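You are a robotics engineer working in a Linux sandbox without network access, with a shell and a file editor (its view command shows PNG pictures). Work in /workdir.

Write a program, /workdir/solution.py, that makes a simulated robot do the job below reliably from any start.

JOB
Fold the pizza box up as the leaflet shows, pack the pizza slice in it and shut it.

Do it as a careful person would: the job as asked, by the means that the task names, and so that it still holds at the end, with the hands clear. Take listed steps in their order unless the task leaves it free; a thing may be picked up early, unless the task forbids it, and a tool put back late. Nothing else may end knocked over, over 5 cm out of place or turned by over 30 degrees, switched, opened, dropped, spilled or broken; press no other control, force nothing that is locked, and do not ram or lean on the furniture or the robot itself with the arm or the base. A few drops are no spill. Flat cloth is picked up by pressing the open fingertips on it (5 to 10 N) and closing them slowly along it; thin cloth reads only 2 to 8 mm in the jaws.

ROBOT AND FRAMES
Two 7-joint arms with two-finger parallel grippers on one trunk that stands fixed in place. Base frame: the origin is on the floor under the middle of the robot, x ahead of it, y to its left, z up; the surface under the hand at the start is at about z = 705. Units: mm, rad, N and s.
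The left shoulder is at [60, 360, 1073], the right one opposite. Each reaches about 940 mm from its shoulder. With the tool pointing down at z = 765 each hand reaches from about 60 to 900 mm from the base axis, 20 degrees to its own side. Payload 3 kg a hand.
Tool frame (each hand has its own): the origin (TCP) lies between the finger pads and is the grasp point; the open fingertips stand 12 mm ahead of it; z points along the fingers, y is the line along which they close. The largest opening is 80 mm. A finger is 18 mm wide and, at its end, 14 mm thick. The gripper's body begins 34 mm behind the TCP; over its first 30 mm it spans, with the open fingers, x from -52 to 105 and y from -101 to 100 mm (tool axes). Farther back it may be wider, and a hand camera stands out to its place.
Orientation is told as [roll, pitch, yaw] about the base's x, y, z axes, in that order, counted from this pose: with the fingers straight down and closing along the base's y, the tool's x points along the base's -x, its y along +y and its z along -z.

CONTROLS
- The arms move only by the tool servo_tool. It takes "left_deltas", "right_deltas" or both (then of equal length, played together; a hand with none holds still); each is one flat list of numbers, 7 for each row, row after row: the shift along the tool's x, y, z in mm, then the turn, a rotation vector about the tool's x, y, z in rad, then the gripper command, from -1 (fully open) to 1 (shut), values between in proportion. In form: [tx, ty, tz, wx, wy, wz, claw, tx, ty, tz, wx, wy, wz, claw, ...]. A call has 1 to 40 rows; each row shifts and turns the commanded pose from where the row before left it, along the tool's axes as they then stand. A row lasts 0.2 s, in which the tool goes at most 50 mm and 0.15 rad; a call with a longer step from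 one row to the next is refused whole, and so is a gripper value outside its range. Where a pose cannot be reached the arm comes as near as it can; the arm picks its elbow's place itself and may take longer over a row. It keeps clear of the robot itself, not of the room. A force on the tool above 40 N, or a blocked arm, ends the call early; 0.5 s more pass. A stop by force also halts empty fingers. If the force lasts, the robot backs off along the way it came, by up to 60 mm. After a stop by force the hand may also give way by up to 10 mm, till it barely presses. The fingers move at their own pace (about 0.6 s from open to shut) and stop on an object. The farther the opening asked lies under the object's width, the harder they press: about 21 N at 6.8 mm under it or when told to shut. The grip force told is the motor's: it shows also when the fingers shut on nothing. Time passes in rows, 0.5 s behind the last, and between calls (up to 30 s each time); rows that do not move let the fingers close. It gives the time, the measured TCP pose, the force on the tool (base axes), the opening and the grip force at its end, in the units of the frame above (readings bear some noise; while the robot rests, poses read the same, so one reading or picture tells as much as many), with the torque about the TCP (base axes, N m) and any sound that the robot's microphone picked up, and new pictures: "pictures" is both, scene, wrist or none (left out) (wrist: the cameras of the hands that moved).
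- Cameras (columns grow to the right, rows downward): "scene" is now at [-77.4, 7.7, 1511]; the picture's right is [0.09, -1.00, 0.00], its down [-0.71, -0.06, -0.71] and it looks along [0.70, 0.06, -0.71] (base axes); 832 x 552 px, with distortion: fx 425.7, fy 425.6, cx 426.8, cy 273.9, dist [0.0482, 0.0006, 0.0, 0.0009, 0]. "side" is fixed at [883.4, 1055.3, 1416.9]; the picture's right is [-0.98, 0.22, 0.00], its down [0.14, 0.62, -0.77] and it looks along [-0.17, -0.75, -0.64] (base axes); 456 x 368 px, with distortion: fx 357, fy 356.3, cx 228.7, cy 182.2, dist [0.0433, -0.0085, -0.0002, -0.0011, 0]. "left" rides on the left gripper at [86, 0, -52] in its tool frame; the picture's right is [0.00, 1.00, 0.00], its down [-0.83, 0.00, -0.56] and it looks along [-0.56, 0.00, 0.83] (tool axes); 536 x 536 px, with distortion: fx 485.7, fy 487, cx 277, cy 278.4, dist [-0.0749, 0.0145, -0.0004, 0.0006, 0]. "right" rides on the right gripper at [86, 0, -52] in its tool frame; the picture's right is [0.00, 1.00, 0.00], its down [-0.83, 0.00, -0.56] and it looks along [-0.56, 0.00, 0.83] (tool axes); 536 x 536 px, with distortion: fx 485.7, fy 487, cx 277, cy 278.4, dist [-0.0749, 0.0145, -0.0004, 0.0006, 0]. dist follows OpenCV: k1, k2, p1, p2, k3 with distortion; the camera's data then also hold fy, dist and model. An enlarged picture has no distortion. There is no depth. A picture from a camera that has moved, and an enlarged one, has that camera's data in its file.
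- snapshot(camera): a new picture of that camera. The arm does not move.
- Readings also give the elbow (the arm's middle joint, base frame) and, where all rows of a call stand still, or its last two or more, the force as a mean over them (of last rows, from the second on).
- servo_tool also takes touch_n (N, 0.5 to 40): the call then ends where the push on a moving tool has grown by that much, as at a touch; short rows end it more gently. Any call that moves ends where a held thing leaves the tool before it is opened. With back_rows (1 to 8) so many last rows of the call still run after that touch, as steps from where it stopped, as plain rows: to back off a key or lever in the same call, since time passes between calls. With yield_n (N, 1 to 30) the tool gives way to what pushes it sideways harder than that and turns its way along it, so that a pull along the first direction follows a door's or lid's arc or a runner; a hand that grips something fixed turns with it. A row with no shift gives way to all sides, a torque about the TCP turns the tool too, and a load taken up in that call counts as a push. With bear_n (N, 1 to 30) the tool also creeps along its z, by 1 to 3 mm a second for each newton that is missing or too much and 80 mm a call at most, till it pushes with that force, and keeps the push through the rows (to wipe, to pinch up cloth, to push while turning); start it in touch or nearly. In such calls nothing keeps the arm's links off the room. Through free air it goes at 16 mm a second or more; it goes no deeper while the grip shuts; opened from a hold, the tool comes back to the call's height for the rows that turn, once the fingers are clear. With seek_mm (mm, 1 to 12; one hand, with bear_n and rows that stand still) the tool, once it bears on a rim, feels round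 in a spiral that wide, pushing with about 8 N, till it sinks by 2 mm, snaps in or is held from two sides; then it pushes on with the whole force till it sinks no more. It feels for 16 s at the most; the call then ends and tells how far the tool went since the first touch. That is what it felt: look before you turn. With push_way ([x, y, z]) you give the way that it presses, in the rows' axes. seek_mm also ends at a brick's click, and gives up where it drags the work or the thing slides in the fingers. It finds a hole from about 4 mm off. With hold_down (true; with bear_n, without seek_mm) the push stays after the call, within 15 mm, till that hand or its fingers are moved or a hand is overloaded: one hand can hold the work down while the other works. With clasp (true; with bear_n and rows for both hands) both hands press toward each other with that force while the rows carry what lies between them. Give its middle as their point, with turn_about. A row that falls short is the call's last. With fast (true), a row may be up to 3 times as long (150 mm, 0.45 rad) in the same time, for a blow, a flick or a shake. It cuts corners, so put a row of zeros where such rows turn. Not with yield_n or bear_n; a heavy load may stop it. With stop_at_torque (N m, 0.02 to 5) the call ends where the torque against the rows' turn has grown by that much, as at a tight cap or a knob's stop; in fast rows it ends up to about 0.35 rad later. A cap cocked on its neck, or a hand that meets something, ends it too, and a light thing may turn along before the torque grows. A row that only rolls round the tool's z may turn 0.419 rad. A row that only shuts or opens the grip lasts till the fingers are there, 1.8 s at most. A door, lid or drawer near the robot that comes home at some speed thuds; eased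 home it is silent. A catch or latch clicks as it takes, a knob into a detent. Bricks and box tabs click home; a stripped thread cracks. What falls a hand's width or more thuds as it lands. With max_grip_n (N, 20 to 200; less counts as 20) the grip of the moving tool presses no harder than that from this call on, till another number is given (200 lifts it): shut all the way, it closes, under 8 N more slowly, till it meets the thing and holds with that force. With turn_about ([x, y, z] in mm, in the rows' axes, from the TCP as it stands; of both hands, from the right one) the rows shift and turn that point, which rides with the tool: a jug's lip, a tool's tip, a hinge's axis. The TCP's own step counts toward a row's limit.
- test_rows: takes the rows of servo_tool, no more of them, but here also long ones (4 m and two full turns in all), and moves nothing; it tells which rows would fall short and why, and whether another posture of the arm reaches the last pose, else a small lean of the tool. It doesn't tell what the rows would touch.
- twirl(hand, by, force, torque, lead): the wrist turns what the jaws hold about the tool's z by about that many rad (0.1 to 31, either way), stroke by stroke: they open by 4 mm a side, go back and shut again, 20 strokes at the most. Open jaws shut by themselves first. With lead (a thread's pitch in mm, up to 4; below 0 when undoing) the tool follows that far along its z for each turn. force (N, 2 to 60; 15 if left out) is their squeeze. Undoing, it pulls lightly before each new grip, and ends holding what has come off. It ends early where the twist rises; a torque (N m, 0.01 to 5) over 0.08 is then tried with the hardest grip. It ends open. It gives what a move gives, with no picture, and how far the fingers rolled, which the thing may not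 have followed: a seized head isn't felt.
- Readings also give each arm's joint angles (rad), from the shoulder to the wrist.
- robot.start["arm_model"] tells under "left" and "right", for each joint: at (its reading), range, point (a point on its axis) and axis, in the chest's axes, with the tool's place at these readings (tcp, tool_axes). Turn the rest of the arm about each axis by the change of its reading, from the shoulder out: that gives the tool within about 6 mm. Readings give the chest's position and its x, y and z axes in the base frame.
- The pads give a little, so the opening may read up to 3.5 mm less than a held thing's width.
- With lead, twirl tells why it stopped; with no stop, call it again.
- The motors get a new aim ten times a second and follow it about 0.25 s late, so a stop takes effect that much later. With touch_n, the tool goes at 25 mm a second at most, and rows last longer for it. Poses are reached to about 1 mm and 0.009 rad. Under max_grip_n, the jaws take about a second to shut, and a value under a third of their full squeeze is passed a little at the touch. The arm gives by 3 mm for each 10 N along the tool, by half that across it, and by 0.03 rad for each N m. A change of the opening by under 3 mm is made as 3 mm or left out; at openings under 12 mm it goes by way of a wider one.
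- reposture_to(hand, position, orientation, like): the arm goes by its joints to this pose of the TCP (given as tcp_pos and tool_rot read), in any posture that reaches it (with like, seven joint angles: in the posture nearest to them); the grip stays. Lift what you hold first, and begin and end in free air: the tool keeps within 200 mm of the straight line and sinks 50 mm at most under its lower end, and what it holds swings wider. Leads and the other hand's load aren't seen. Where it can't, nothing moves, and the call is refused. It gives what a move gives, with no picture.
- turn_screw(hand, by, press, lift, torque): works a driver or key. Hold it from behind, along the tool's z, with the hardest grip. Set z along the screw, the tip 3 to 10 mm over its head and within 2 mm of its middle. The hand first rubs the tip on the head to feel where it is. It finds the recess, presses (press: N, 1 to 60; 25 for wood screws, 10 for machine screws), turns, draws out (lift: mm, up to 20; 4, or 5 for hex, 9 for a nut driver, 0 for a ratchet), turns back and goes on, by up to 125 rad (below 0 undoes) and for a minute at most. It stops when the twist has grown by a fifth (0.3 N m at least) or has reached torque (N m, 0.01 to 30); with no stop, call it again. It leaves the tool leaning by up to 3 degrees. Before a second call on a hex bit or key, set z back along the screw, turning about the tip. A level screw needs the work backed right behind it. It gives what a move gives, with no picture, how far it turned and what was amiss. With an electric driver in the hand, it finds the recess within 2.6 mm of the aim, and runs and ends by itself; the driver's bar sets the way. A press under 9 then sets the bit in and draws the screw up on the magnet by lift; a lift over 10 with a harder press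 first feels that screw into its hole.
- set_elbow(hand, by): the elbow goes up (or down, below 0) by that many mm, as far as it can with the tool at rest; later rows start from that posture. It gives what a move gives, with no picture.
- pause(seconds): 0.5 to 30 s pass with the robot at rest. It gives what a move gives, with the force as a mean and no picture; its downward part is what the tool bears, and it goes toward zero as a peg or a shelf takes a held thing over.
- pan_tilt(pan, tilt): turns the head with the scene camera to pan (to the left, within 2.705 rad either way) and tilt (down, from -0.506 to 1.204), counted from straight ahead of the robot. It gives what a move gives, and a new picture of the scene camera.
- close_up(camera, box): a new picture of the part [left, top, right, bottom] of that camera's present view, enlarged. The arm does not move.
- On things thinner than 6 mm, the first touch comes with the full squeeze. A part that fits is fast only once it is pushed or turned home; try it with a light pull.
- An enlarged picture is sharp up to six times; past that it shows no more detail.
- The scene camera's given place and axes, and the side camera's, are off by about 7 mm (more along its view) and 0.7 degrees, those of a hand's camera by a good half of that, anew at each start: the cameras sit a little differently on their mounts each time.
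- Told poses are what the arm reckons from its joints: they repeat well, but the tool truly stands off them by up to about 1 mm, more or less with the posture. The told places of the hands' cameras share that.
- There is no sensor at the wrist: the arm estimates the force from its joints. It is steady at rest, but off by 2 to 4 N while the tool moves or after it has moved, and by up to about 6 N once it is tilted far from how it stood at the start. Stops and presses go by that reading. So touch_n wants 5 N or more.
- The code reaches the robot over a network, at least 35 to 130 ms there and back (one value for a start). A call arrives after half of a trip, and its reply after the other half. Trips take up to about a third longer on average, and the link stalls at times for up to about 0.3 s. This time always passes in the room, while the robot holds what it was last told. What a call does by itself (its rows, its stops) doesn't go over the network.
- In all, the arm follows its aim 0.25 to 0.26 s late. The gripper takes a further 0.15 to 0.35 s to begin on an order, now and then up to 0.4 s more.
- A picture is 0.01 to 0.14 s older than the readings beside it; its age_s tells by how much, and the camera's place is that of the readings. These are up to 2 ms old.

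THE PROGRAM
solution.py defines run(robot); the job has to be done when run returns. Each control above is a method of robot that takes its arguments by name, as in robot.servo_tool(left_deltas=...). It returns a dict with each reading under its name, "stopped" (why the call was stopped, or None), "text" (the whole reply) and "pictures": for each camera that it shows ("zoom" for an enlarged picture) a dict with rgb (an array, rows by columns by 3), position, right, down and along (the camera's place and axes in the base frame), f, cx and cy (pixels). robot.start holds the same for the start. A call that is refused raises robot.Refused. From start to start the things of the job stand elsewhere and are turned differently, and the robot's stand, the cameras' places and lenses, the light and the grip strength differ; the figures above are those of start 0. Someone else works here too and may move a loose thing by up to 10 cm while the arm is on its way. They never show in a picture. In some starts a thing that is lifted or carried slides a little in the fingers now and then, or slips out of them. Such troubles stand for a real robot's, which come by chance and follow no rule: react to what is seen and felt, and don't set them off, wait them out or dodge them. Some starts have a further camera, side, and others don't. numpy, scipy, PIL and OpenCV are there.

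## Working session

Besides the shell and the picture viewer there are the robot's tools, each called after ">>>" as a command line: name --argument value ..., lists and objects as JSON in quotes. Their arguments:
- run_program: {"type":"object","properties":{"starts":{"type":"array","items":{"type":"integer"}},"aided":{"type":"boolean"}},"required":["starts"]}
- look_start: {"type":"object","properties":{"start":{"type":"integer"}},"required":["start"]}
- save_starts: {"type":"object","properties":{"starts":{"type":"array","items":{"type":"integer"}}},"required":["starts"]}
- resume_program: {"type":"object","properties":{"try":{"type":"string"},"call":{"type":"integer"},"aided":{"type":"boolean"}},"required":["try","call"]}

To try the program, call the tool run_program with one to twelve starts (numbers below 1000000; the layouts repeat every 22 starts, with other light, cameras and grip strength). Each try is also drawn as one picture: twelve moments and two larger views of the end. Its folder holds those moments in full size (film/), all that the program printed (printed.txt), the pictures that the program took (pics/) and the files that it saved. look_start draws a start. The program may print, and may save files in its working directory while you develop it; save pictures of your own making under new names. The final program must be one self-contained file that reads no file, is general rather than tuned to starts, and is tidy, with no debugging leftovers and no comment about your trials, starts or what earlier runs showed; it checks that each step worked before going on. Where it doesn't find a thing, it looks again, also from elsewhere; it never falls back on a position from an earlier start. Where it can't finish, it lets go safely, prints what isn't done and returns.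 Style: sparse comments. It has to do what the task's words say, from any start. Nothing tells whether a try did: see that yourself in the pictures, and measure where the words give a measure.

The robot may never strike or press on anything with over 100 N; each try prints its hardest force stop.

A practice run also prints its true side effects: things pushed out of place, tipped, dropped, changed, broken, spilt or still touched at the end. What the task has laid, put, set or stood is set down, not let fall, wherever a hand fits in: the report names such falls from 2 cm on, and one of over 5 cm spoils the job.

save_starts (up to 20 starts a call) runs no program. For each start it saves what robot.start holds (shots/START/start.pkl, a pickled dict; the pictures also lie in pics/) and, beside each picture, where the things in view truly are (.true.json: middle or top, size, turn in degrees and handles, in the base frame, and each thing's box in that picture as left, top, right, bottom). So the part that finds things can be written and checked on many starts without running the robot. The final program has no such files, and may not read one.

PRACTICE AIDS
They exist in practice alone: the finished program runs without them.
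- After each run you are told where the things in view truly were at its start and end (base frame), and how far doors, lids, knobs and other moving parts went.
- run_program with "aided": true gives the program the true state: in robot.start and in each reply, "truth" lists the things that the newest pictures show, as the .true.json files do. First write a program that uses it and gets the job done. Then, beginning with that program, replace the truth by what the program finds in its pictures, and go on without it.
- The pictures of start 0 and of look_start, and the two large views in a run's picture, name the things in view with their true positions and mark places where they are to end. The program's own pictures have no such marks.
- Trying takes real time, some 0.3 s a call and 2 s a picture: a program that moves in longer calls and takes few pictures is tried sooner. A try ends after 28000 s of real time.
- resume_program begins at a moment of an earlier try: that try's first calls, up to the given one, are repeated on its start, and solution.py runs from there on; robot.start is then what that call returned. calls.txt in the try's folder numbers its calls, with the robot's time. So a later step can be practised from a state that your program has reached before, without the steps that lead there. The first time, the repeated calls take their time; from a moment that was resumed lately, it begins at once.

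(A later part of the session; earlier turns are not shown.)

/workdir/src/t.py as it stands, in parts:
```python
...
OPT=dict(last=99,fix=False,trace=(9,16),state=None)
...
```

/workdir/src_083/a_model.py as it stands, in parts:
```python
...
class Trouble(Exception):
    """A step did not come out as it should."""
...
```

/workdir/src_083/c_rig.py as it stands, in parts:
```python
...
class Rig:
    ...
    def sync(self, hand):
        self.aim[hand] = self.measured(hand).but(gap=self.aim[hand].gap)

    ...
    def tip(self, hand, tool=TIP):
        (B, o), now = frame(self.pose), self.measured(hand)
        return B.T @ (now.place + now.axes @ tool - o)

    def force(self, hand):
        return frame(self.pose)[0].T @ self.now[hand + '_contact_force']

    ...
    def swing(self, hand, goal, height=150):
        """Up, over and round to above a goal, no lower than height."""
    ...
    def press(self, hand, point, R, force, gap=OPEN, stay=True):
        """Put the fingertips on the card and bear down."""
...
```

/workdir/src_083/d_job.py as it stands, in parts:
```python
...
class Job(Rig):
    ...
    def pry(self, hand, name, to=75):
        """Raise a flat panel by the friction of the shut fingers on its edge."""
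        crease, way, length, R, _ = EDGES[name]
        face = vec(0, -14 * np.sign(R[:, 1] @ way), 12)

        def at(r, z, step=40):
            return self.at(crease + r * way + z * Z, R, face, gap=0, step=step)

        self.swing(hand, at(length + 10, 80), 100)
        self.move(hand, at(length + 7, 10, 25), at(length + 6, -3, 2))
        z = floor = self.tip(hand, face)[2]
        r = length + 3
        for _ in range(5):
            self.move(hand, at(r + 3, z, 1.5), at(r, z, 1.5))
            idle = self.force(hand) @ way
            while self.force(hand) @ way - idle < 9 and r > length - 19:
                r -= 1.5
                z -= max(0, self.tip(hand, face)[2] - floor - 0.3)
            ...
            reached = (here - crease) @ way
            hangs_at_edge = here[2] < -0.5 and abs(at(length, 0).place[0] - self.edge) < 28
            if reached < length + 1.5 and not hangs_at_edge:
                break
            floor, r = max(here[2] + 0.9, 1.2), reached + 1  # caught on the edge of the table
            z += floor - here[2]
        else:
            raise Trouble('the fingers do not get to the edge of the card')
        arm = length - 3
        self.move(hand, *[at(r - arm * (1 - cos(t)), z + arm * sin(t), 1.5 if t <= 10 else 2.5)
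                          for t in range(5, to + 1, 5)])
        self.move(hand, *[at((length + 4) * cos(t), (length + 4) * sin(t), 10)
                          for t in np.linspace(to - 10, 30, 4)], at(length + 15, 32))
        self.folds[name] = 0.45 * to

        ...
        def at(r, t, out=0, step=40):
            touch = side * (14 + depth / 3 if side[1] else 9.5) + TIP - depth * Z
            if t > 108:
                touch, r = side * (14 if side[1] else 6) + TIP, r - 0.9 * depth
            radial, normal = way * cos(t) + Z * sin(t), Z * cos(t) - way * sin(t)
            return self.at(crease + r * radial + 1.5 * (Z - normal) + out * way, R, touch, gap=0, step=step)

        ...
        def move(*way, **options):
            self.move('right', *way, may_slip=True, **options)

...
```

```bash
cd /workdir
python3 - <<'E'
p='src/d_job.py'; s=open(p).read()
old=s[s.index("        self.swing(hand, at(length + 10, 80), 100)\n        self.move(hand, at(length + 7, 10, 25)"):s.index("        arm = length - 3\n")]
new='''        def land(r, z):
            self.swing(hand, at(r + 4, 80), 100)
            self.move(hand, at(r + 1, 10, 25), at(r, z, 2))
            return self.tip(hand, face)[2]

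        if -30 < at(length, 0).place[0] - self.edge < 12:  # skim the table, so as not to catch on its edge
            floor = land(length - 40, 0) - 2.2
            self.move(hand, at(length - 40, 10, 5), at(length + 6, 10, 25), at(length + 6, 6, 2))
            self.sync(hand)
        else:
            floor = land(length + 6, -3)
        r, z = length + 3, floor
        for _ in range(5):
            self.move(hand, at(r + 3, z, 1.5), at(r, z, 1.5))
            idle = self.force(hand) @ way
            while self.force(hand) @ way - idle < 9 and r > length - 19:
                r -= 1.5
                rise = self.tip(hand, face)[2] - floor
                z -= rise - np.clip(rise, -0.3, 0.3)
                self.move(hand, at(r, z, 1.5))
            here = self.tip(hand, face)
            reached = (here - crease) @ way
            if reached < length + 1.5:
                break
            floor, r = max(here[2], floor, -0.3) + 0.7, reached + 1  # caught on the edge of the table
            z += floor - here[2]
        else:
            raise Trouble('the fingers do not get to the edge of the card')
'''
s=s.replace(old,new); open(p,'w').write(s)
E
sed -n '/def pry/,/0.45 \* to/p' src/d_job.py; dev/tr 069_start215 3 4 | head -20; grep -h "bear<bear_down r" runs/069_start215/trace.txt | head -3;  grep -h "bear<bear_down r" runs/069_start216/trace.txt | head -3; for d in runs/0[678]*_start*/; do [ -f $d/trace.txt ] && echo -n "$(basename $d | cut -c10-):$(grep -h -m1 'bear<bear_down r tip [-0-9.]*,-16' $d/trace.txt | sed 's/.*tip [-0-9.]*,[-0-9.]*,\([-0-9.]*\) .*/\1/') "; done
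```

```text
    def pry(self, hand, name, to=75):
        """Raise a flat panel by the friction of the shut fingers on its edge."""
        crease, way, length, R, _ = EDGES[name]
        face = vec(0, -14 * np.sign(R[:, 1] @ way), 12)

        def at(r, z, step=40):
            return self.at(crease + r * way + z * Z, R, face, gap=0, step=step)

        def land(r, z):
            self.swing(hand, at(r + 4, 80), 100)
            self.move(hand, at(r + 1, 10, 25), at(r, z, 2))
            return self.tip(hand, face)[2]

        if -30 < at(length, 0).place[0] - self.edge < 12:  # skim the table, so as not to catch on its edge
            floor = land(length - 40, 0) - 2.2
            self.move(hand, at(length - 40, 10, 5), at(length + 6, 10, 25), at(length + 6, 6, 2))
            self.sync(hand)
        else:
            floor = land(length + 6, -3)
        r, z = length + 3, floor
        for _ in range(5):
            self.move(hand, at(r + 3, z, 1.5), at(r, z, 1.5))
            idle = self.force(hand) @ way
            while self.force(hand) @ way - idle < 9 and r > length - 19:
                r -= 1.5
                rise = self.tip(hand, face)[2] - floor
                z -= rise - np.clip(rise, -0.3, 0.3)
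                self.move(hand, at(r, z, 1.5))
            here = self.tip(hand, face)
            reached = (here - crease) @ way
            if reached < length + 1.5:
                break
            floor, r = max(here[2], floor, -0.3) + 0.7, reached + 1  # caught on the edge of the table
            z += floor - here[2]
        else:
            raise Trouble('the fingers do not get to the edge of the card')
        arm = length - 3
        self.move(hand, *[at(r - arm * (1 - cos(t)), z + arm * sin(t), 1.5 if t <= 10 else 2.5)
                          for t in range(5, to + 1, 5)])
        self.move(hand, *[at((length + 4) * cos(t), (length + 4) * sin(t), 10)
                          for t in np.linspace(to - 10, 30, 4)], at(length + 15, 32))
        self.folds[name] = 0.45 * to
STEP 3
65 134.8 pry<stand_up l tip 154.5,-35.0,4.9 F -4.1,0.0,11.0 g 0.0 19.9N 
66 136.9 pry<stand_up l tip 151.8,-35.3,5.0 F 2.8,-1.6,0.6 g 0.0 19.9N 
67 137.7 pry<stand_up l tip 149.9,-34.9,4.9 F 2.1,-3.1,0.8 g 0.0 20.0N 
68 138.5 pry<stand_up l tip 149.3,-34.4,4.8 F 4.7,-2.1,0.5 g 0.0 20.0N 
69 139.3 pry<stand_up l tip 148.1,-33.7,4.7 F 6.1,-1.9,-0.1 g 0.0 20.0N 
70 140.1 pry<stand_up l tip 147.1,-32.6,4.8 F 7.6,-0.2,0.2 g 0.0 19.8N 
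71 140.9 pry<stand_up l tip 146.4,-32.4,5.1 F 8.2,1.4,-0.3 g 0.0 19.1N 
72 141.7 pry<stand_up l tip 144.9,-31.5,4.9 F 9.0,1.0,-1.3 g 0.0 19.7N 
73 142.4 pry<stand_up l tip 144.2,-31.3,5.1 F 10.3,1.6,-0.3 g 0.0 19.5N 
74 143.2 pry<stand_up l tip 142.9,-30.8,5.0 F 11.4,1.8,-0.6 g 0.0 19.9N 
75 144.0 pry<stand_up l tip 141.7,-30.1,5.0 F 12.9,2.7,-0.8 g 0.0 20.1N 
76 151.4 pry<stand_up l tip 98.3,-31.6,61.8 F 5.2,2.4,6.2 g 0.0 19.1N far=75 
77 154.6 pry<stand_up l tip 162.9,-34.1,32.5 F 0.5,-1.6,0.1 g 0.0 19.7N far=35 
79  snap view<view 
  SEE far=34/35 (1.2,0.4,-0.5 q0.8)
81 162.4 push<stand_up l tip 154.7,-33.9,18.0 F 1.0,-2.0,-0.1 g 0.0 20.0N 
82 169.6 push<stand_up l tip 58.2,-33.4,34.4 F 9.1,-4.6,1.8 g 0.0 19.6N far=138 far_front=-2 far_back=-2 
83 173.2 bear<push l tip 56.5,-33.9,26.0 F -3.4,0.1,22.9 g 0.0 19.4N far=146 far_front=-21 far_back=-21 
84 179.7 paus pause<push far=150 far_front=-32 far_back=-32 
15 27.6 serv bear<bear_down r tip -42.7,-99.8,5.2 F -2.1,-3.8,7.5 g 0.0 18.7N @729.8,169.3,-17.5 
37 71.1 serv bear<bear_down r tip 0.5,-168.8,5.5 F -8.1,-3.8,24.6 g 80.0 0.0N @618.8,151.0,-2.2 
92 195.0 serv bear<bear_down r tip -0.6,-182.6,6.1 F -4.5,-1.7,11.7 g 80.0 0.0N @618.6,151.5,-1.8 
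16 27.7 serv bear<bear_down r tip -45.8,-99.6,5.5 F -3.0,-0.7,7.7 g 0.0 33.6N @705.5,139.1,29.8 
28 56.4 serv bear<bear_down r tip -44.4,-99.2,5.4 F -2.2,-2.9,8.3 g 0.0 31.1N @588.1,157.0,3.2 
50 98.4 serv bear<bear_down r tip -0.4,-168.2,5.1 F -7.6,-5.5,24.5 g 79.5 0.1N @578.4,157.2,1.0 
10:5.3 155:5.2 156:5.3 158:5.0 165:6.1 168:5.0 169:4.7 170:5.2 172: 173:5.1 175:4.8 8:4.9 201:4.9 207:4.5 209:5.1 210:4.7 212:4.7 213:5.4 214:5.3 215:5.5 216:5.1 217:4.9 218:5.0 219:4.9 222:5.1 223:5.0 223: 210:4.6 210: 10:5.2 13:4.9 168:5.0 212:5.0 213:5.4 214:5.2 216:5.0 218:4.9 219:4.9 230:5.1 56:5.4 8:5.0 233: 234: 242: 13:4.7 168:5.0 219:5.0 222:5.0 230:5.0 233:5.0 234:4.3 235:4.7 239:4.9 242:5.0 234:4.3 252:5.3 
```

```bash
cd /workdir; python3 - <<'E'
p='src/d_job.py'; s=open(p).read()
old=s[s.index("        def land(r, z):"):s.index("        arm = length - 3\n")]
new='''        skim = -30 < at(length, 0).place[0] - self.edge < 12  # lower down, the table's edge would be in the way
        floor = -3
        if skim:
            self.press(hand, crease + 30 * way + 3 * Z, R, 10, gap=0, stay=False)
            floor = self.tip(hand, face)[2] - 2.2
        self.swing(hand, at(length + 10, 80), 100)
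        self.move(hand, at(length + 7, 10, 25))
        self.sync(hand)
        self.move(hand, at(length + 6, floor, 2))
        z = floor = floor if skim else self.tip(hand, face)[2]
        r = length + 3
        for _ in range(6):
            self.move(hand, at(r + 3, z, 1.5), at(r, z, 1.5))
            idle = self.force(hand) @ way
            while self.force(hand) @ way - idle < 9 and r > length - 19:
                r -= 1.5
                rise = self.tip(hand, face)[2] - floor
                z -= rise - np.clip(rise, -0.3, 0.3)
                self.move(hand, at(r, z, 1.5))
            here = self.tip(hand, face)
            reached = (here - crease) @ way
            if reached < length + 1.5:
                break
            floor, r = max(floor, -0.7) + 0.6, reached + 1  # caught on the edge of the table
            z += floor - here[2]
        else:
            raise Trouble('the fingers do not get to the edge of the card')
'''
s=s.replace(old,new); open(p,'w').write(s)
E
cat > src/t_extra.py <<'E'
_Job=Job
class Job(_Job):
    def push(s,hand,name,*a,**k):
        if OPT.get('nopush'): raise SystemExit
        return super().push(hand,name,*a,**k)
E
(cat src/dbg.py; echo "OPT.update(fix=False,trace=(),last=2)") > src/t.py; src/mk t; rm src/t_extra.py
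```

```text
(no output)
```

>>> run_program --starts '[252,234,212,210,8,10,168,213,218,56,222,239]' --aided true

```text
start 252: the program ran to its end; ended at 141 s after 75 calls; force stops 0; side effects: slice box inner is still touched; picture: runs/086_start252/film.png
truly, at the start (base frame, mm): pizza box middle [609.0, 229.0, 706.0], turned 5.0 degrees; pizza slice middle [569.0, -84.0, 726.0], turned -86.0 degrees; pizza box inside top [609.0, 230.0, 708.0], turned 5.0 degrees; pizza box left back ear middle [494.0, 318.0, 706.0], turned to 0.0 degrees (shut 90.0, open 0.0); pizza box back wall middle [599.0, 332.0, 706.0], turned to -0.0 degrees (shut 90.0, open 0.0); pizza box left side middle [503.0, 219.0, 706.0], turned to -0.0 degrees (shut 90.0, open 0.0); pizza box left lid wing middle [496.0, 424.0, 706.0], turned to 0.0 degrees (shut 90.0, open 0.0); pizza box lid middle [590.0, 430.0, 706.0], turned to 0.0 degrees (shut 90.0, open 0.0); pizza plate middle [573.0, -84.0, 714.0], turned -86.0 degrees; pizza box right back ear middle [705.0, 338.0, 706.0], turned to 0.0 degrees (shut 90.0, open 0.0); coffee mill crank middle [740.0, -437.0, 903.0], turned to 0.0 degrees (shut 0.0, open 360.0); pizza box right side middle [715.0, 239.0, 706.0], turned to -0.0 degrees (shut 90.0, open 0.0); pizza box left front ear middle [513.0, 119.0, 706.0], turned to -0.0 degrees (shut 90.0, open 0.0); pizza box right lid wing middle [683.0, 442.0, 706.0], turned to 0.0 degrees (shut 90.0, open 0.0); pizza box front wall middle [619.0, 125.0, 706.0], turned to -0.0 degrees (shut 90.0, open 0.0); coffee mill middle [740.0, -370.0, 788.0], turned -90.0 degrees
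truly, at the end (base frame, mm): pizza box middle [531.0, 231.0, 707.0], turned -11.0 degrees; pizza slice middle [569.0, -84.0, 726.0], turned -86.0 degrees; pizza box inside top [531.0, 233.0, 708.0], turned -11.0 degrees; pizza box inner wall middle [500.0, 65.0, 706.0], turned to 0.2 degrees (shut 90.0, open 0.0); pizza box wall top middle [506.0, 97.0, 706.0], turned to -0.2 degrees (shut 90.0, open 0.0); pizza box front wall middle [512.0, 129.0, 707.0], turned to -0.0 degrees (shut 90.0, open 0.0); pizza box left front ear middle [430.0, 149.0, 736.0], turned to -11.9 degrees (shut 90.0, open 0.0); pizza box right front ear middle [617.0, 113.0, 707.0], turned to 0.8 degrees (shut 90.0, open 0.0); pizza plate middle [573.0, -84.0, 714.0], turned -86.0 degrees; pizza box left side middle [455.0, 246.0, 736.0], turned to 87.4 degrees (shut 90.0, open 0.0); pizza box right side middle [635.0, 212.0, 707.0], turned to 0.0 degrees (shut 90.0, open 0.0); pizza box back wall middle [550.0, 333.0, 707.0], turned to -0.0 degrees (shut 90.0, open 0.0); pizza box lid middle [568.0, 430.0, 707.0], turned to -0.0 degrees (shut 90.0, open 0.0); pizza box left back ear middle [467.0, 345.0, 736.0], turned to -12.1 degrees (shut 90.0, open 0.0); pizza box lid flap middle [586.0, 522.0, 707.0], turned to 0.0 degrees (shut 90.0, open 0.0); pizza box right back ear middle [654.0, 310.0, 707.0], turned to 0.3 degrees (shut 90.0, open 0.0)
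truly, parts that move: pizza box left back ear turns from 90 (shut) to 0 (open) degrees: 0 at the start, -28 to 0 on the way, -12.1 at the end; pizza box back wall turns from 90 (shut) to 0 (open) degrees: -0 at the start, -0 to -0 on the way, -0 at the end; pizza box left side turns from 90 (shut) to 0 (open) degrees: -0 at the start, -0 to 148.5 on the way, 87.4 at the end; pizza box left lid wing turns from 90 (shut) to 0 (open) degrees: 0 at the start, 0 to 0 on the way, 0 at the end; pizza box lid turns from 90 (shut) to 0 (open) degrees: 0 at the start, 0 to 0 on the way, -0 at the end; pizza box right back ear turns from 90 (shut) to 0 (open) degrees: 0 at the start, 0 to 0.3 on the way, 0.3 at the end; coffee mill crank turns from 0 (shut) to 360 (open) degrees: 0 at the start, 0 to 0 on the way, 0 at the end; pizza box right side turns from 90 (shut) to 0 (open) degrees: -0 at the start, -0 to -0 on the way, 0 at the end
[0] edge 378 plate [570. -84.] [573.0, -84.0, 714.0] [1] cal -0.4,2.6,0.5 at [525. 234.  -9.] W(-0.8,2.4,0.5) [2] near=34/34 (-1.6,2.9,0.7 q1.0)  (-1.3,3.2,0.5 q1.0) The box is folded, packed and shut.

start 234: the program ran to its end; ended at 142 s after 75 calls; force stops 0; side effects: slice box inner is still touched; picture: runs/086_start234/film.png
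truly, at the start (base frame, mm): pizza box middle [577.0, 104.0, 706.0], turned 28.0 degrees; pizza slice middle [599.0, -220.0, 726.0], turned -93.0 degrees; pizza box inside top [577.0, 105.0, 708.0], turned 28.0 degrees; pizza plate middle [604.0, -220.0, 714.0], turned -93.0 degrees; pizza box lid middle [484.0, 283.0, 706.0], turned to 0.0 degrees (shut 90.0, open 0.0); pizza box left lid wing middle [399.0, 242.0, 706.0], turned to 0.0 degrees (shut 90.0, open 0.0); pizza box back wall middle [529.0, 196.0, 706.0], turned to -0.0 degrees (shut 90.0, open 0.0); pizza box left back ear middle [437.0, 143.0, 706.0], turned to 0.0 degrees (shut 90.0, open 0.0); pizza box lid flap middle [440.0, 366.0, 706.0], turned to -0.0 degrees (shut 90.0, open 0.0); pizza box right lid wing middle [565.0, 330.0, 706.0], turned to 0.0 degrees (shut 90.0, open 0.0); pizza box inner wall middle [656.0, -46.0, 706.0], turned to -0.0 degrees (shut 90.0, open 0.0); pizza box right back ear middle [625.0, 242.0, 706.0], turned to 0.0 degrees (shut 90.0, open 0.0); pizza box left front ear middle [530.0, -34.0, 706.0], turned to -0.0 degrees (shut 90.0, open 0.0); pizza box wall top middle [641.0, -17.0, 706.0], turned to -0.0 degrees (shut 90.0, open 0.0); pizza box left side middle [483.0, 55.0, 706.0], turned to -0.0 degrees (shut 90.0, open 0.0); coffee mill crank middle [740.0, -587.0, 903.0], turned to 0.0 degrees (shut 0.0, open 360.0)
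truly, at the end (base frame, mm): pizza box middle [531.0, 187.0, 707.0], turned -1.0 degrees; pizza box inside top [531.0, 189.0, 708.0], turned -1.0 degrees; pizza box inner wall middle [529.0, 18.0, 706.0], turned to 0.2 degrees (shut 90.0, open 0.0); pizza box wall top middle [529.0, 51.0, 706.0], turned to -0.2 degrees (shut 90.0, open 0.0); pizza box front wall middle [530.0, 83.0, 707.0], turned to -0.0 degrees (shut 90.0, open 0.0); pizza box left front ear middle [446.0, 89.0, 736.0], turned to -11.9 degrees (shut 90.0, open 0.0); pizza box right front ear middle [636.0, 86.0, 707.0], turned to 0.4 degrees (shut 90.0, open 0.0); pizza box left side middle [453.0, 188.0, 736.0], turned to 87.3 degrees (shut 90.0, open 0.0); pizza box right side middle [637.0, 186.0, 707.0], turned to 0.0 degrees (shut 90.0, open 0.0); pizza plate middle [604.0, -220.0, 714.0], turned -93.0 degrees; pizza box back wall middle [532.0, 291.0, 707.0], turned to -0.0 degrees (shut 90.0, open 0.0); pizza box lid middle [533.0, 390.0, 707.0], turned to -0.0 degrees (shut 90.0, open 0.0); pizza box left back ear middle [448.0, 288.0, 736.0], turned to -12.0 degrees (shut 90.0, open 0.0); pizza box lid flap middle [534.0, 483.0, 707.0], turned to 0.0 degrees (shut 90.0, open 0.0); pizza box right back ear middle [638.0, 286.0, 707.0], turned to 0.1 degrees (shut 90.0, open 0.0); pizza box left lid wing middle [439.0, 394.0, 707.0], turned to 0.0 degrees (shut 90.0, open 0.0)
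truly, parts that move: pizza box lid turns from 90 (shut) to 0 (open) degrees: 0 at the start, 0 to 0 on the way, -0 at the end; pizza box left lid wing turns from 90 (shut) to 0 (open) degrees: 0 at the start, 0 to 0.1 on the way, 0 at the end; pizza box back wall turns from 90 (shut) to 0 (open) degrees: -0 at the start, -0.1 to -0 on the way, -0 at the end; pizza box left back ear turns from 90 (shut) to 0 (open) degrees: 0 at the start, -27.8 to 0 on the way, -12 at the end; pizza box lid flap turns from 90 (shut) to 0 (open) degrees: -0 at the start, -0 to -0 on the way, 0 at the end; pizza box right lid wing turns from 90 (shut) to 0 (open) degrees: 0 at the start, 0 to 0.1 on the way, 0.1 at the end; pizza box inner wall turns from 90 (shut) to 0 (open) degrees: -0 at the start, -0 to 0.2 on the way, 0.2 at the end; pizza box right back ear turns from 90 (shut) to 0 (open) degrees: 0 at the start, 0 to 0.1 on the way, 0.1 at the end
[0] edge 378 plate [ 596. -217.] [604.0, -220.0, 714.0] [1] cal -0.5,1.1,0.1 at [523. 188.   1.] W(-0.9,1.4,-0.0) [2] near=34/35 (-1.4,1.5,0.2 q1.0)  (-1.2,1.0,-0.1 q1.0) The box is folded, packed and shut.

start 212: the program ran to its end; ended at 132 s after 66 calls; force stops 0; side effects: slice box inner is still touched; picture: runs/086_start212/film.png
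truly, at the start (base frame, mm): pizza box middle [577.0, 104.0, 706.0], turned 28.0 degrees; pizza slice middle [599.0, -220.0, 726.0], turned -93.0 degrees; pizza box inside top [577.0, 105.0, 708.0], turned 28.0 degrees; pizza box lid middle [484.0, 283.0, 706.0], turned to 0.0 degrees (shut 90.0, open 0.0); pizza box right lid wing middle [565.0, 330.0, 706.0], turned to 0.0 degrees (shut 90.0, open 0.0); pizza box back wall middle [529.0, 196.0, 706.0], turned to -0.0 degrees (shut 90.0, open 0.0); pizza box right back ear middle [625.0, 242.0, 706.0], turned to 0.0 degrees (shut 90.0, open 0.0); pizza plate middle [604.0, -220.0, 714.0], turned -93.0 degrees; pizza box lid flap middle [440.0, 366.0, 706.0], turned to -0.0 degrees (shut 90.0, open 0.0); pizza box left lid wing middle [399.0, 242.0, 706.0], turned to 0.0 degrees (shut 90.0, open 0.0); pizza box left back ear middle [437.0, 143.0, 706.0], turned to 0.0 degrees (shut 90.0, open 0.0); pizza box right side middle [672.0, 153.0, 706.0], turned to -0.0 degrees (shut 90.0, open 0.0); pizza box left side middle [483.0, 55.0, 706.0], turned to -0.0 degrees (shut 90.0, open 0.0); pizza box left front ear middle [530.0, -34.0, 706.0], turned to -0.0 degrees (shut 90.0, open 0.0); pizza box inner wall middle [656.0, -46.0, 706.0], turned to -0.0 degrees (shut 90.0, open 0.0); pizza box wall top middle [641.0, -17.0, 706.0], turned to -0.0 degrees (shut 90.0, open 0.0)
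truly, at the end (base frame, mm): pizza box middle [521.0, 187.0, 707.0], turned -1.0 degrees; pizza slice middle [599.0, -220.0, 726.0], turned -93.0 degrees; pizza box inside top [521.0, 188.0, 708.0], turned -1.0 degrees; pizza box inner wall middle [519.0, 18.0, 706.0], turned to 0.2 degrees (shut 90.0, open 0.0); pizza box wall top middle [520.0, 50.0, 706.0], turned to -0.2 degrees (shut 90.0, open 0.0); pizza box front wall middle [520.0, 83.0, 707.0], turned to -0.0 degrees (shut 90.0, open 0.0); pizza box left front ear middle [436.0, 88.0, 736.0], turned to -12.2 degrees (shut 90.0, open 0.0); pizza box right front ear middle [626.0, 85.0, 707.0], turned to 1.3 degrees (shut 90.0, open 0.0); pizza box left side middle [443.0, 188.0, 736.0], turned to 87.5 degrees (shut 90.0, open 0.0); pizza box right side middle [627.0, 185.0, 707.0], turned to 0.0 degrees (shut 90.0, open 0.0); pizza plate middle [604.0, -220.0, 714.0], turned -93.0 degrees; pizza box back wall middle [522.0, 290.0, 707.0], turned to -0.0 degrees (shut 90.0, open 0.0); pizza box lid middle [523.0, 389.0, 707.0], turned to -0.0 degrees (shut 90.0, open 0.0); pizza box left back ear middle [438.0, 287.0, 736.0], turned to -12.2 degrees (shut 90.0, open 0.0); pizza box lid flap middle [525.0, 483.0, 707.0], turned to 0.0 degrees (shut 90.0, open 0.0); pizza box right back ear middle [628.0, 286.0, 707.0], turned to 0.3 degrees (shut 90.0, open 0.0)
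truly, parts that move: pizza box lid turns from 90 (shut) to 0 (open) degrees: 0 at the start, 0 to 0 on the way, -0 at the end; pizza box right lid wing turns from 90 (shut) to 0 (open) degrees: 0 at the start, 0 to 0.1 on the way, 0.1 at the end; pizza box back wall turns from 90 (shut) to 0 (open) degrees: -0 at the start, -0 to 0.2 on the way, -0 at the end; pizza box right back ear turns from 90 (shut) to 0 (open) degrees: 0 at the start, 0 to 0.3 on the way, 0.3 at the end; pizza box lid flap turns from 90 (shut) to 0 (open) degrees: -0 at the start, -0 to -0 on the way, 0 at the end; pizza box left lid wing turns from 90 (shut) to 0 (open) degrees: 0 at the start, 0 to 0 on the way, 0 at the end; pizza box left back ear turns from 90 (shut) to 0 (open) degrees: 0 at the start, -27.8 to 0 on the way, -12.2 at the end; pizza box right side turns from 90 (shut) to 0 (open) degrees: -0 at the start, -0 to -0 on the way, 0 at the end
[0] edge 373 plate [ 596. -221.] [604.0, -220.0, 714.0] [1] cal -0.6,-0.2,0.2 at [516. 186.   0.] W(-1.0,0.2,0.1) [2] near=34/35 (-0.1,0.0,0.4 q1.0)  (-2.1,1.4,0.0 q0.9) The box is folded, packed and shut.

start 210: the program ran to its end; ended at 174 s after 86 calls; force stops 0; side effects: slice box inner is still touched; picture: runs/086_start210/film.png
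truly, at the start (base frame, mm): pizza box middle [601.0, 223.0, 706.0], turned 26.0 degrees; pizza slice middle [560.0, -74.0, 726.0], turned -89.0 degrees; pizza box inside top [601.0, 225.0, 708.0], turned 26.0 degrees; pizza plate middle [565.0, -74.0, 714.0], turned -89.0 degrees; pizza box left lid wing middle [428.0, 368.0, 706.0], turned to 0.0 degrees (shut 90.0, open 0.0); pizza box left back ear middle [463.0, 268.0, 706.0], turned to 0.0 degrees (shut 90.0, open 0.0); pizza box left front ear middle [549.0, 87.0, 706.0], turned to -0.0 degrees (shut 90.0, open 0.0); pizza box lid middle [514.0, 406.0, 706.0], turned to 0.0 degrees (shut 90.0, open 0.0); pizza box back wall middle [557.0, 317.0, 706.0], turned to -0.0 degrees (shut 90.0, open 0.0); pizza box left side middle [506.0, 177.0, 706.0], turned to -0.0 degrees (shut 90.0, open 0.0); pizza box lid flap middle [474.0, 490.0, 706.0], turned to 0.0 degrees (shut 90.0, open 0.0); pizza box right lid wing middle [598.0, 449.0, 706.0], turned to 0.0 degrees (shut 90.0, open 0.0); pizza box inner wall middle [675.0, 71.0, 706.0], turned to -0.0 degrees (shut 90.0, open 0.0); pizza box right back ear middle [654.0, 359.0, 706.0], turned to 0.0 degrees (shut 90.0, open 0.0); pizza box wall top middle [660.0, 100.0, 706.0], turned to -0.0 degrees (shut 90.0, open 0.0); pizza box front wall middle [646.0, 130.0, 706.0], turned to -0.0 degrees (shut 90.0, open 0.0)
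truly, at the end (base frame, mm): pizza box middle [527.0, 244.0, 707.0], turned -12.0 degrees; pizza slice middle [560.0, -74.0, 726.0], turned -89.0 degrees; pizza box inside top [528.0, 246.0, 708.0], turned -12.0 degrees; pizza box inner wall middle [492.0, 79.0, 706.0], turned to 0.2 degrees (shut 90.0, open 0.0); pizza box wall top middle [498.0, 111.0, 706.0], turned to -0.2 degrees (shut 90.0, open 0.0); pizza box front wall middle [505.0, 143.0, 707.0], turned to -0.0 degrees (shut 90.0, open 0.0); pizza box left front ear middle [425.0, 164.0, 736.0], turned to -10.0 degrees (shut 90.0, open 0.0); pizza box right front ear middle [610.0, 124.0, 707.0], turned to 1.2 degrees (shut 90.0, open 0.0); pizza plate middle [565.0, -74.0, 714.0], turned -89.0 degrees; pizza box left side middle [451.0, 261.0, 736.0], turned to 86.6 degrees (shut 90.0, open 0.0); pizza box right side middle [631.0, 222.0, 707.0], turned to 0.0 degrees (shut 90.0, open 0.0); pump tray middle [686.0, 70.0, 558.0], turned 0.0 degrees; pizza box back wall middle [549.0, 346.0, 707.0], turned to -0.0 degrees (shut 90.0, open 0.0); pizza box lid middle [570.0, 442.0, 707.0], turned to -0.0 degrees (shut 90.0, open 0.0); pizza box left back ear middle [467.0, 359.0, 736.0], turned to -10.2 degrees (shut 90.0, open 0.0); pizza box lid flap middle [590.0, 533.0, 707.0], turned to 0.0 degrees (shut 90.0, open 0.0)
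truly, parts that move: pizza box left lid wing turns from 90 (shut) to 0 (open) degrees: 0 at the start, 0 to 0.1 on the way, 0 at the end; pizza box left back ear turns from 90 (shut) to 0 (open) degrees: 0 at the start, -24.7 to 0 on the way, -10.2 at the end; pizza box left front ear turns from 90 (shut) to 0 (open) degrees: -0 at the start, -24.4 to -0 on the way, -10 at the end; pizza box lid turns from 90 (shut) to 0 (open) degrees: 0 at the start, 0 to 0.1 on the way, -0 at the end; pizza box back wall turns from 90 (shut) to 0 (open) degrees: -0 at the start, -0 to 0.2 on the way, -0 at the end; pizza box left side turns from 90 (shut) to 0 (open) degrees: -0 at the start, -0 to 146.9 on the way, 86.6 at the end; pizza box lid flap turns from 90 (shut) to 0 (open) degrees: 0 at the start, 0 to 0 on the way, 0 at the end; pizza box right lid wing turns from 90 (shut) to 0 (open) degrees: 0 at the start, 0 to 0.1 on the way, 0.1 at the end
[0] edge 386 plate [564. -74.] [565.0, -74.0, 714.0] [1] cal -0.6,1.3,-0.1 at [521. 246. -11.] W(-1.1,1.0,-0.2) [2] near=34/35 (-1.4,0.9,-0.0 q1.0)  (-1.5,1.0,-0.1 q1.0) The box is folded, packed and shut.

start 8: the program ran to its end; ended at 148 s after 81 calls; force stops 0; side effects: slice box inner is still touched; picture: runs/086_start8/film.png
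truly, at the start (base frame, mm): pizza box middle [630.0, 131.0, 706.0], turned 10.0 degrees; pizza slice middle [586.0, -232.0, 726.0], turned -85.0 degrees; pizza box inside top [630.0, 133.0, 708.0], turned 10.0 degrees; pizza box left back ear middle [508.0, 212.0, 706.0], turned to 0.0 degrees (shut 90.0, open 0.0); pizza box left lid wing middle [502.0, 318.0, 706.0], turned to 0.0 degrees (shut 90.0, open 0.0); pizza plate middle [590.0, -232.0, 714.0], turned -85.0 degrees; pizza box left side middle [525.0, 113.0, 706.0], turned to -0.0 degrees (shut 90.0, open 0.0); pizza box back wall middle [612.0, 234.0, 706.0], turned to -0.0 degrees (shut 90.0, open 0.0); pizza box lid middle [595.0, 331.0, 706.0], turned to 0.0 degrees (shut 90.0, open 0.0); pizza box lid flap middle [579.0, 423.0, 706.0], turned to 0.0 degrees (shut 90.0, open 0.0); pizza box left front ear middle [543.0, 15.0, 706.0], turned to -0.0 degrees (shut 90.0, open 0.0); pizza box right lid wing middle [688.0, 350.0, 706.0], turned to 0.0 degrees (shut 90.0, open 0.0); pizza box right back ear middle [717.0, 248.0, 706.0], turned to 0.0 degrees (shut 90.0, open 0.0); pizza box inner wall middle [659.0, -35.0, 706.0], turned to -0.0 degrees (shut 90.0, open 0.0); pizza box front wall middle [648.0, 29.0, 706.0], turned to -0.0 degrees (shut 90.0, open 0.0); pizza box wall top middle [654.0, -3.0, 706.0], turned to -0.0 degrees (shut 90.0, open 0.0)
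truly, at the end (base frame, mm): pizza box middle [530.0, 178.0, 707.0], turned -1.0 degrees; pizza slice middle [586.0, -232.0, 726.0], turned -85.0 degrees; pizza box inside top [530.0, 179.0, 708.0], turned -1.0 degrees; pizza box inner wall middle [527.0, 8.0, 706.0], turned to 0.2 degrees (shut 90.0, open 0.0); pizza box wall top middle [528.0, 41.0, 706.0], turned to -0.2 degrees (shut 90.0, open 0.0); pizza box front wall middle [528.0, 74.0, 707.0], turned to -0.0 degrees (shut 90.0, open 0.0); pizza box left front ear middle [444.0, 79.0, 736.0], turned to -11.9 degrees (shut 90.0, open 0.0); pizza box right front ear middle [634.0, 76.0, 707.0], turned to 1.2 degrees (shut 90.0, open 0.0); pizza box left side middle [452.0, 179.0, 736.0], turned to 87.3 degrees (shut 90.0, open 0.0); pizza box right side middle [636.0, 176.0, 707.0], turned to 0.0 degrees (shut 90.0, open 0.0); pizza plate middle [590.0, -232.0, 714.0], turned -85.0 degrees; pizza box back wall middle [531.0, 281.0, 707.0], turned to -0.0 degrees (shut 90.0, open 0.0); pizza box lid middle [533.0, 380.0, 707.0], turned to -0.0 degrees (shut 90.0, open 0.0); pizza box left back ear middle [447.0, 278.0, 736.0], turned to -12.0 degrees (shut 90.0, open 0.0); pizza box lid flap middle [534.0, 473.0, 707.0], turned to 0.0 degrees (shut 90.0, open 0.0); pizza box right back ear middle [637.0, 276.0, 707.0], turned to 0.3 degrees (shut 90.0, open 0.0)
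truly, parts that move: pizza box left back ear turns from 90 (shut) to 0 (open) degrees: 0 at the start, -27.8 to 0 on the way, -12 at the end; pizza box left lid wing turns from 90 (shut) to 0 (open) degrees: 0 at the start, 0 to 0 on the way, 0 at the end; pizza box left side turns from 90 (shut) to 0 (open) degrees: -0 at the start, -0 to 148.1 on the way, 87.3 at the end; pizza box back wall turns from 90 (shut) to 0 (open) degrees: -0 at the start, -0 to -0 on the way, -0 at the end; pizza box lid turns from 90 (shut) to 0 (open) degrees: 0 at the start, 0 to 0 on the way, -0 at the end; pizza box lid flap turns from 90 (shut) to 0 (open) degrees: 0 at the start, 0 to 0 on the way, 0 at the end; pizza box left front ear turns from 90 (shut) to 0 (open) degrees: -0 at the start, -27.8 to -0 on the way, -11.9 at the end; pizza box right lid wing turns from 90 (shut) to 0 (open) degrees: 0 at the start, 0 to 0 on the way, 0 at the end
[0] edge 373 plate [ 583. -234.] [590.0, -232.0, 714.0] [1] cal -0.3,-0.4,-0.4 at [522. 178.  -0.] W(-0.6,1.5,-0.3) [2] near=34/35 (-0.8,1.5,-0.1 q0.9)  (-0.9,1.4,-0.3 q0.9) The box is folded, packed and shut.

start 10: the program ran to its end; ended at 137 s after 69 calls; force stops 0; side effects: slice box inner is still touched; picture: runs/086_start10/film.png
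truly, at the start (base frame, mm): pizza box middle [609.0, 229.0, 706.0], turned 5.0 degrees; pizza slice middle [569.0, -84.0, 726.0], turned -86.0 degrees; pizza box inside top [609.0, 230.0, 708.0], turned 5.0 degrees; pizza plate middle [573.0, -84.0, 714.0], turned -86.0 degrees; pizza box left back ear middle [494.0, 318.0, 706.0], turned to 0.0 degrees (shut 90.0, open 0.0); pizza box left lid wing middle [496.0, 424.0, 706.0], turned to 0.0 degrees (shut 90.0, open 0.0); pizza box back wall middle [599.0, 332.0, 706.0], turned to -0.0 degrees (shut 90.0, open 0.0); pizza box left side middle [503.0, 219.0, 706.0], turned to -0.0 degrees (shut 90.0, open 0.0); pizza box lid middle [590.0, 430.0, 706.0], turned to 0.0 degrees (shut 90.0, open 0.0); pizza box inner wall middle [625.0, 60.0, 706.0], turned to -0.0 degrees (shut 90.0, open 0.0); pizza box wall top middle [622.0, 92.0, 706.0], turned to -0.0 degrees (shut 90.0, open 0.0); pizza box lid flap middle [581.0, 523.0, 706.0], turned to 0.0 degrees (shut 90.0, open 0.0); pizza box right back ear middle [705.0, 338.0, 706.0], turned to 0.0 degrees (shut 90.0, open 0.0); coffee mill middle [740.0, -370.0, 788.0], turned -90.0 degrees; pizza box left front ear middle [513.0, 119.0, 706.0], turned to -0.0 degrees (shut 90.0, open 0.0); pizza box right lid wing middle [683.0, 442.0, 706.0], turned to 0.0 degrees (shut 90.0, open 0.0)
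truly, at the end (base frame, mm): pizza box middle [534.0, 234.0, 707.0], turned -10.0 degrees; pizza slice middle [569.0, -84.0, 726.0], turned -86.0 degrees; pizza box inside top [534.0, 236.0, 708.0], turned -10.0 degrees; pizza box inner wall middle [504.0, 67.0, 706.0], turned to 0.2 degrees (shut 90.0, open 0.0); pizza box wall top middle [510.0, 99.0, 706.0], turned to -0.2 degrees (shut 90.0, open 0.0); pizza box front wall middle [516.0, 132.0, 707.0], turned to -0.0 degrees (shut 90.0, open 0.0); pizza box left front ear middle [434.0, 150.0, 736.0], turned to -12.1 degrees (shut 90.0, open 0.0); pizza box right front ear middle [621.0, 117.0, 707.0], turned to 1.2 degrees (shut 90.0, open 0.0); pizza plate middle [573.0, -84.0, 714.0], turned -86.0 degrees; pizza box left side middle [457.0, 247.0, 736.0], turned to 87.5 degrees (shut 90.0, open 0.0); pizza box right side middle [638.0, 216.0, 707.0], turned to 0.0 degrees (shut 90.0, open 0.0); pizza box back wall middle [552.0, 336.0, 707.0], turned to 0.0 degrees (shut 90.0, open 0.0); pizza box lid middle [569.0, 433.0, 707.0], turned to -0.0 degrees (shut 90.0, open 0.0); pizza box left back ear middle [468.0, 346.0, 736.0], turned to -12.2 degrees (shut 90.0, open 0.0); pizza box lid flap middle [585.0, 525.0, 707.0], turned to 0.0 degrees (shut 90.0, open 0.0); pizza box right back ear middle [655.0, 314.0, 707.0], turned to 0.2 degrees (shut 90.0, open 0.0)
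truly, parts that move: pizza box left back ear turns from 90 (shut) to 0 (open) degrees: 0 at the start, -27.8 to 0 on the way, -12.2 at the end; pizza box left lid wing turns from 90 (shut) to 0 (open) degrees: 0 at the start, 0 to 0 on the way, 0 at the end; pizza box back wall turns from 90 (shut) to 0 (open) degrees: -0 at the start, -0 to 0.1 on the way, 0 at the end; pizza box left side turns from 90 (shut) to 0 (open) degrees: -0 at the start, -0 to 148.4 on the way, 87.5 at the end; pizza box lid turns from 90 (shut) to 0 (open) degrees: 0 at the start, 0 to 0.1 on the way, -0 at the end; pizza box inner wall turns from 90 (shut) to 0 (open) degrees: -0 at the start, -0 to 0.4 on the way, 0.2 at the end; pizza box wall top turns from 90 (shut) to 0 (open) degrees: -0 at the start, -0.2 to 0.4 on the way, -0.2 at the end; pizza box lid flap turns from 90 (shut) to 0 (open) degrees: 0 at the start, 0 to 0 on the way, 0 at the end
[0] edge 379 plate [572. -85.] [573.0, -84.0, 714.0] [1] cal 0.1,0.8,-0.0 at [526. 235.  -9.] W(0.3,0.5,-0.1) [2] near=34/34 (-1.1,1.0,0.4 q0.9)  (-0.1,1.0,-0.2 q0.9) The box is folded, packed and shut.

start 168: the program ran to its end; ended at 133 s after 66 calls; force stops 0; side effects: slice box inner is still touched; picture: runs/086_start168/film.png
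truly, at the start (base frame, mm): pizza box middle [577.0, 104.0, 706.0], turned 28.0 degrees; pizza slice middle [599.0, -220.0, 726.0], turned -93.0 degrees; pizza box inside top [577.0, 105.0, 708.0], turned 28.0 degrees; pizza box back wall middle [529.0, 196.0, 706.0], turned to -0.0 degrees (shut 90.0, open 0.0); pizza box right back ear middle [625.0, 242.0, 706.0], turned to 0.0 degrees (shut 90.0, open 0.0); pizza box lid middle [484.0, 283.0, 706.0], turned to 0.0 degrees (shut 90.0, open 0.0); pizza box left back ear middle [437.0, 143.0, 706.0], turned to 0.0 degrees (shut 90.0, open 0.0); pizza box right lid wing middle [565.0, 330.0, 706.0], turned to 0.0 degrees (shut 90.0, open 0.0); pizza box right side middle [672.0, 153.0, 706.0], turned to -0.0 degrees (shut 90.0, open 0.0); pizza box left lid wing middle [399.0, 242.0, 706.0], turned to 0.0 degrees (shut 90.0, open 0.0); pizza plate middle [604.0, -220.0, 714.0], turned -93.0 degrees; pizza box left side middle [483.0, 55.0, 706.0], turned to -0.0 degrees (shut 90.0, open 0.0); pizza box lid flap middle [440.0, 366.0, 706.0], turned to -0.0 degrees (shut 90.0, open 0.0); pizza box front wall middle [626.0, 12.0, 706.0], turned to -0.0 degrees (shut 90.0, open 0.0); pizza box right front ear middle [718.0, 64.0, 706.0], turned to -0.0 degrees (shut 90.0, open 0.0); pizza box left front ear middle [530.0, -34.0, 706.0], turned to -0.0 degrees (shut 90.0, open 0.0)
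truly, at the end (base frame, mm): pizza box middle [524.0, 182.0, 707.0], turned 1.0 degrees; pizza slice middle [599.0, -220.0, 726.0], turned -93.0 degrees; pizza box inside top [524.0, 184.0, 708.0], turned 1.0 degrees; pizza box inner wall middle [526.0, 13.0, 706.0], turned to 0.2 degrees (shut 90.0, open 0.0); pizza box wall top middle [525.0, 46.0, 706.0], turned to -0.2 degrees (shut 90.0, open 0.0); pizza box front wall middle [525.0, 79.0, 707.0], turned to -0.0 degrees (shut 90.0, open 0.0); pizza box left front ear middle [441.0, 82.0, 736.0], turned to -11.5 degrees (shut 90.0, open 0.0); pizza box right front ear middle [631.0, 84.0, 707.0], turned to 1.3 degrees (shut 90.0, open 0.0); pizza box left side middle [446.0, 181.0, 736.0], turned to 87.2 degrees (shut 90.0, open 0.0); pizza box right side middle [630.0, 184.0, 707.0], turned to 0.0 degrees (shut 90.0, open 0.0); pizza plate middle [604.0, -220.0, 714.0], turned -93.0 degrees; pizza box back wall middle [522.0, 286.0, 707.0], turned to -0.0 degrees (shut 90.0, open 0.0); pizza box lid middle [521.0, 385.0, 707.0], turned to -0.0 degrees (shut 90.0, open 0.0); pizza box left back ear middle [438.0, 281.0, 736.0], turned to -11.7 degrees (shut 90.0, open 0.0); pizza box lid flap middle [520.0, 478.0, 707.0], turned to 0.1 degrees (shut 90.0, open 0.0); pizza box right back ear middle [628.0, 284.0, 707.0], turned to 0.3 degrees (shut 90.0, open 0.0)
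truly, parts that move: pizza box back wall turns from 90 (shut) to 0 (open) degrees: -0 at the start, -0.1 to 0.1 on the way, -0 at the end; pizza box right back ear turns from 90 (shut) to 0 (open) degrees: 0 at the start, 0 to 0.3 on the way, 0.3 at the end; pizza box lid turns from 90 (shut) to 0 (open) degrees: 0 at the start, 0 to 0.1 on the way, -0 at the end; pizza box left back ear turns from 90 (shut) to 0 (open) degrees: 0 at the start, -27.4 to 0 on the way, -11.7 at the end; pizza box right lid wing turns from 90 (shut) to 0 (open) degrees: 0 at the start, 0 to 0 on the way, 0 at the end; pizza box right side turns from 90 (shut) to 0 (open) degrees: -0 at the start, -0 to -0 on the way, 0 at the end; pizza box left lid wing turns from 90 (shut) to 0 (open) degrees: 0 at the start, 0 to 0 on the way, 0 at the end; pizza box left side turns from 90 (shut) to 0 (open) degrees: -0 at the start, -0 to 147.8 on the way, 87.2 at the end
[0] edge 382 plate [ 606. -220.] [604.0, -220.0, 714.0] [1] cal 0.2,0.8,-0.2 at [518. 183.   2.] W(0.1,0.9,-0.2) [2] near=34/34 (-0.3,1.7,0.1 q1.0)  (-0.3,1.6,-0.2 q1.0) The box is folded, packed and shut.

start 213: the program ran to its end; ended at 142 s after 68 calls; force stops 0; side effects: slice box inner is still touched; picture: runs/086_start213/film.png
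truly, at the start (base frame, mm): pizza box middle [619.0, 116.0, 706.0], turned -6.0 degrees; pizza slice middle [610.0, -229.0, 726.0], turned -107.0 degrees; pizza box inside top [619.0, 118.0, 708.0], turned -6.0 degrees; pizza plate middle [614.0, -231.0, 714.0], turned -107.0 degrees; pizza box left back ear middle [524.0, 227.0, 706.0], turned to 0.0 degrees (shut 90.0, open 0.0); pizza box left side middle [513.0, 128.0, 706.0], turned to -0.0 degrees (shut 90.0, open 0.0); pizza box inner wall middle [600.0, -52.0, 706.0], turned to -0.0 degrees (shut 90.0, open 0.0); pizza box left lid wing middle [547.0, 331.0, 706.0], turned to 0.0 degrees (shut 90.0, open 0.0); pizza box back wall middle [630.0, 219.0, 706.0], turned to -0.0 degrees (shut 90.0, open 0.0); pizza box wall top middle [604.0, -20.0, 706.0], turned to -0.0 degrees (shut 90.0, open 0.0); pizza box lid middle [640.0, 317.0, 706.0], turned to 0.0 degrees (shut 90.0, open 0.0); pizza box left front ear middle [502.0, 28.0, 706.0], turned to -0.0 degrees (shut 90.0, open 0.0); pizza box front wall middle [607.0, 13.0, 706.0], turned to -0.0 degrees (shut 90.0, open 0.0); pizza box right back ear middle [735.0, 204.0, 706.0], turned to 0.0 degrees (shut 90.0, open 0.0); pizza box lid flap middle [651.0, 410.0, 706.0], turned to 0.0 degrees (shut 90.0, open 0.0); pizza box right side middle [724.0, 105.0, 706.0], turned to -0.0 degrees (shut 90.0, open 0.0)
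truly, at the end (base frame, mm): pizza box middle [527.0, 184.0, 707.0], turned -1.0 degrees; pizza slice middle [610.0, -229.0, 726.0], turned -107.0 degrees; pizza box inside top [527.0, 185.0, 708.0], turned -1.0 degrees; pizza box inner wall middle [524.0, 15.0, 706.0], turned to 0.2 degrees (shut 90.0, open 0.0); pizza box wall top middle [524.0, 47.0, 706.0], turned to -0.2 degrees (shut 90.0, open 0.0); pizza box front wall middle [525.0, 80.0, 707.0], turned to -0.0 degrees (shut 90.0, open 0.0); pizza box left front ear middle [441.0, 86.0, 736.0], turned to -12.7 degrees (shut 90.0, open 0.0); pizza box right front ear middle [631.0, 81.0, 707.0], turned to 1.3 degrees (shut 90.0, open 0.0); pizza box left side middle [449.0, 185.0, 736.0], turned to 87.8 degrees (shut 90.0, open 0.0); pizza box right side middle [633.0, 182.0, 707.0], turned to 0.0 degrees (shut 90.0, open 0.0); pizza plate middle [614.0, -231.0, 714.0], turned -107.0 degrees; pizza box back wall middle [529.0, 288.0, 707.0], turned to -0.0 degrees (shut 90.0, open 0.0); pizza box lid middle [531.0, 386.0, 707.0], turned to -0.0 degrees (shut 90.0, open 0.0); pizza box left back ear middle [445.0, 285.0, 736.0], turned to -12.8 degrees (shut 90.0, open 0.0); pizza box lid flap middle [533.0, 480.0, 707.0], turned to 0.0 degrees (shut 90.0, open 0.0); pizza box right back ear middle [635.0, 282.0, 707.0], turned to 0.4 degrees (shut 90.0, open 0.0)
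truly, parts that move: pizza box left back ear turns from 90 (shut) to 0 (open) degrees: 0 at the start, -28.1 to 0 on the way, -12.8 at the end; pizza box left side turns from 90 (shut) to 0 (open) degrees: -0 at the start, -0 to 148.5 on the way, 87.8 at the end; pizza box inner wall turns from 90 (shut) to 0 (open) degrees: -0 at the start, -0 to 0.4 on the way, 0.2 at the end; pizza box left lid wing turns from 90 (shut) to 0 (open) degrees: 0 at the start, 0 to 0 on the way, 0 at the end; pizza box back wall turns from 90 (shut) to 0 (open) degrees: -0 at the start, -0 to 0.1 on the way, -0 at the end; pizza box wall top turns from 90 (shut) to 0 (open) degrees: -0 at the start, -0.2 to 0.3 on the way, -0.2 at the end; pizza box lid turns from 90 (shut) to 0 (open) degrees: 0 at the start, 0 to 0.1 on the way, -0 at the end; pizza box left front ear turns from 90 (shut) to 0 (open) degrees: -0 at the start, -27.8 to -0 on the way, -12.7 at the end
[0] edge 382 plate [ 617. -233.] [614.0, -231.0, 714.0] [1] cal 0.7,0.8,0.5 at [522. 184.  -0.] W(-0.4,1.0,0.2) [2] near=34/34 (-0.1,1.1,0.4 q1.0)  (-0.7,1.3,0.1 q0.9) The box is folded, packed and shut.

start 218: the program ran to its end; ended at 143 s after 69 calls; force stops 0; side effects: slice box inner is still touched; picture: runs/086_start218/film.png
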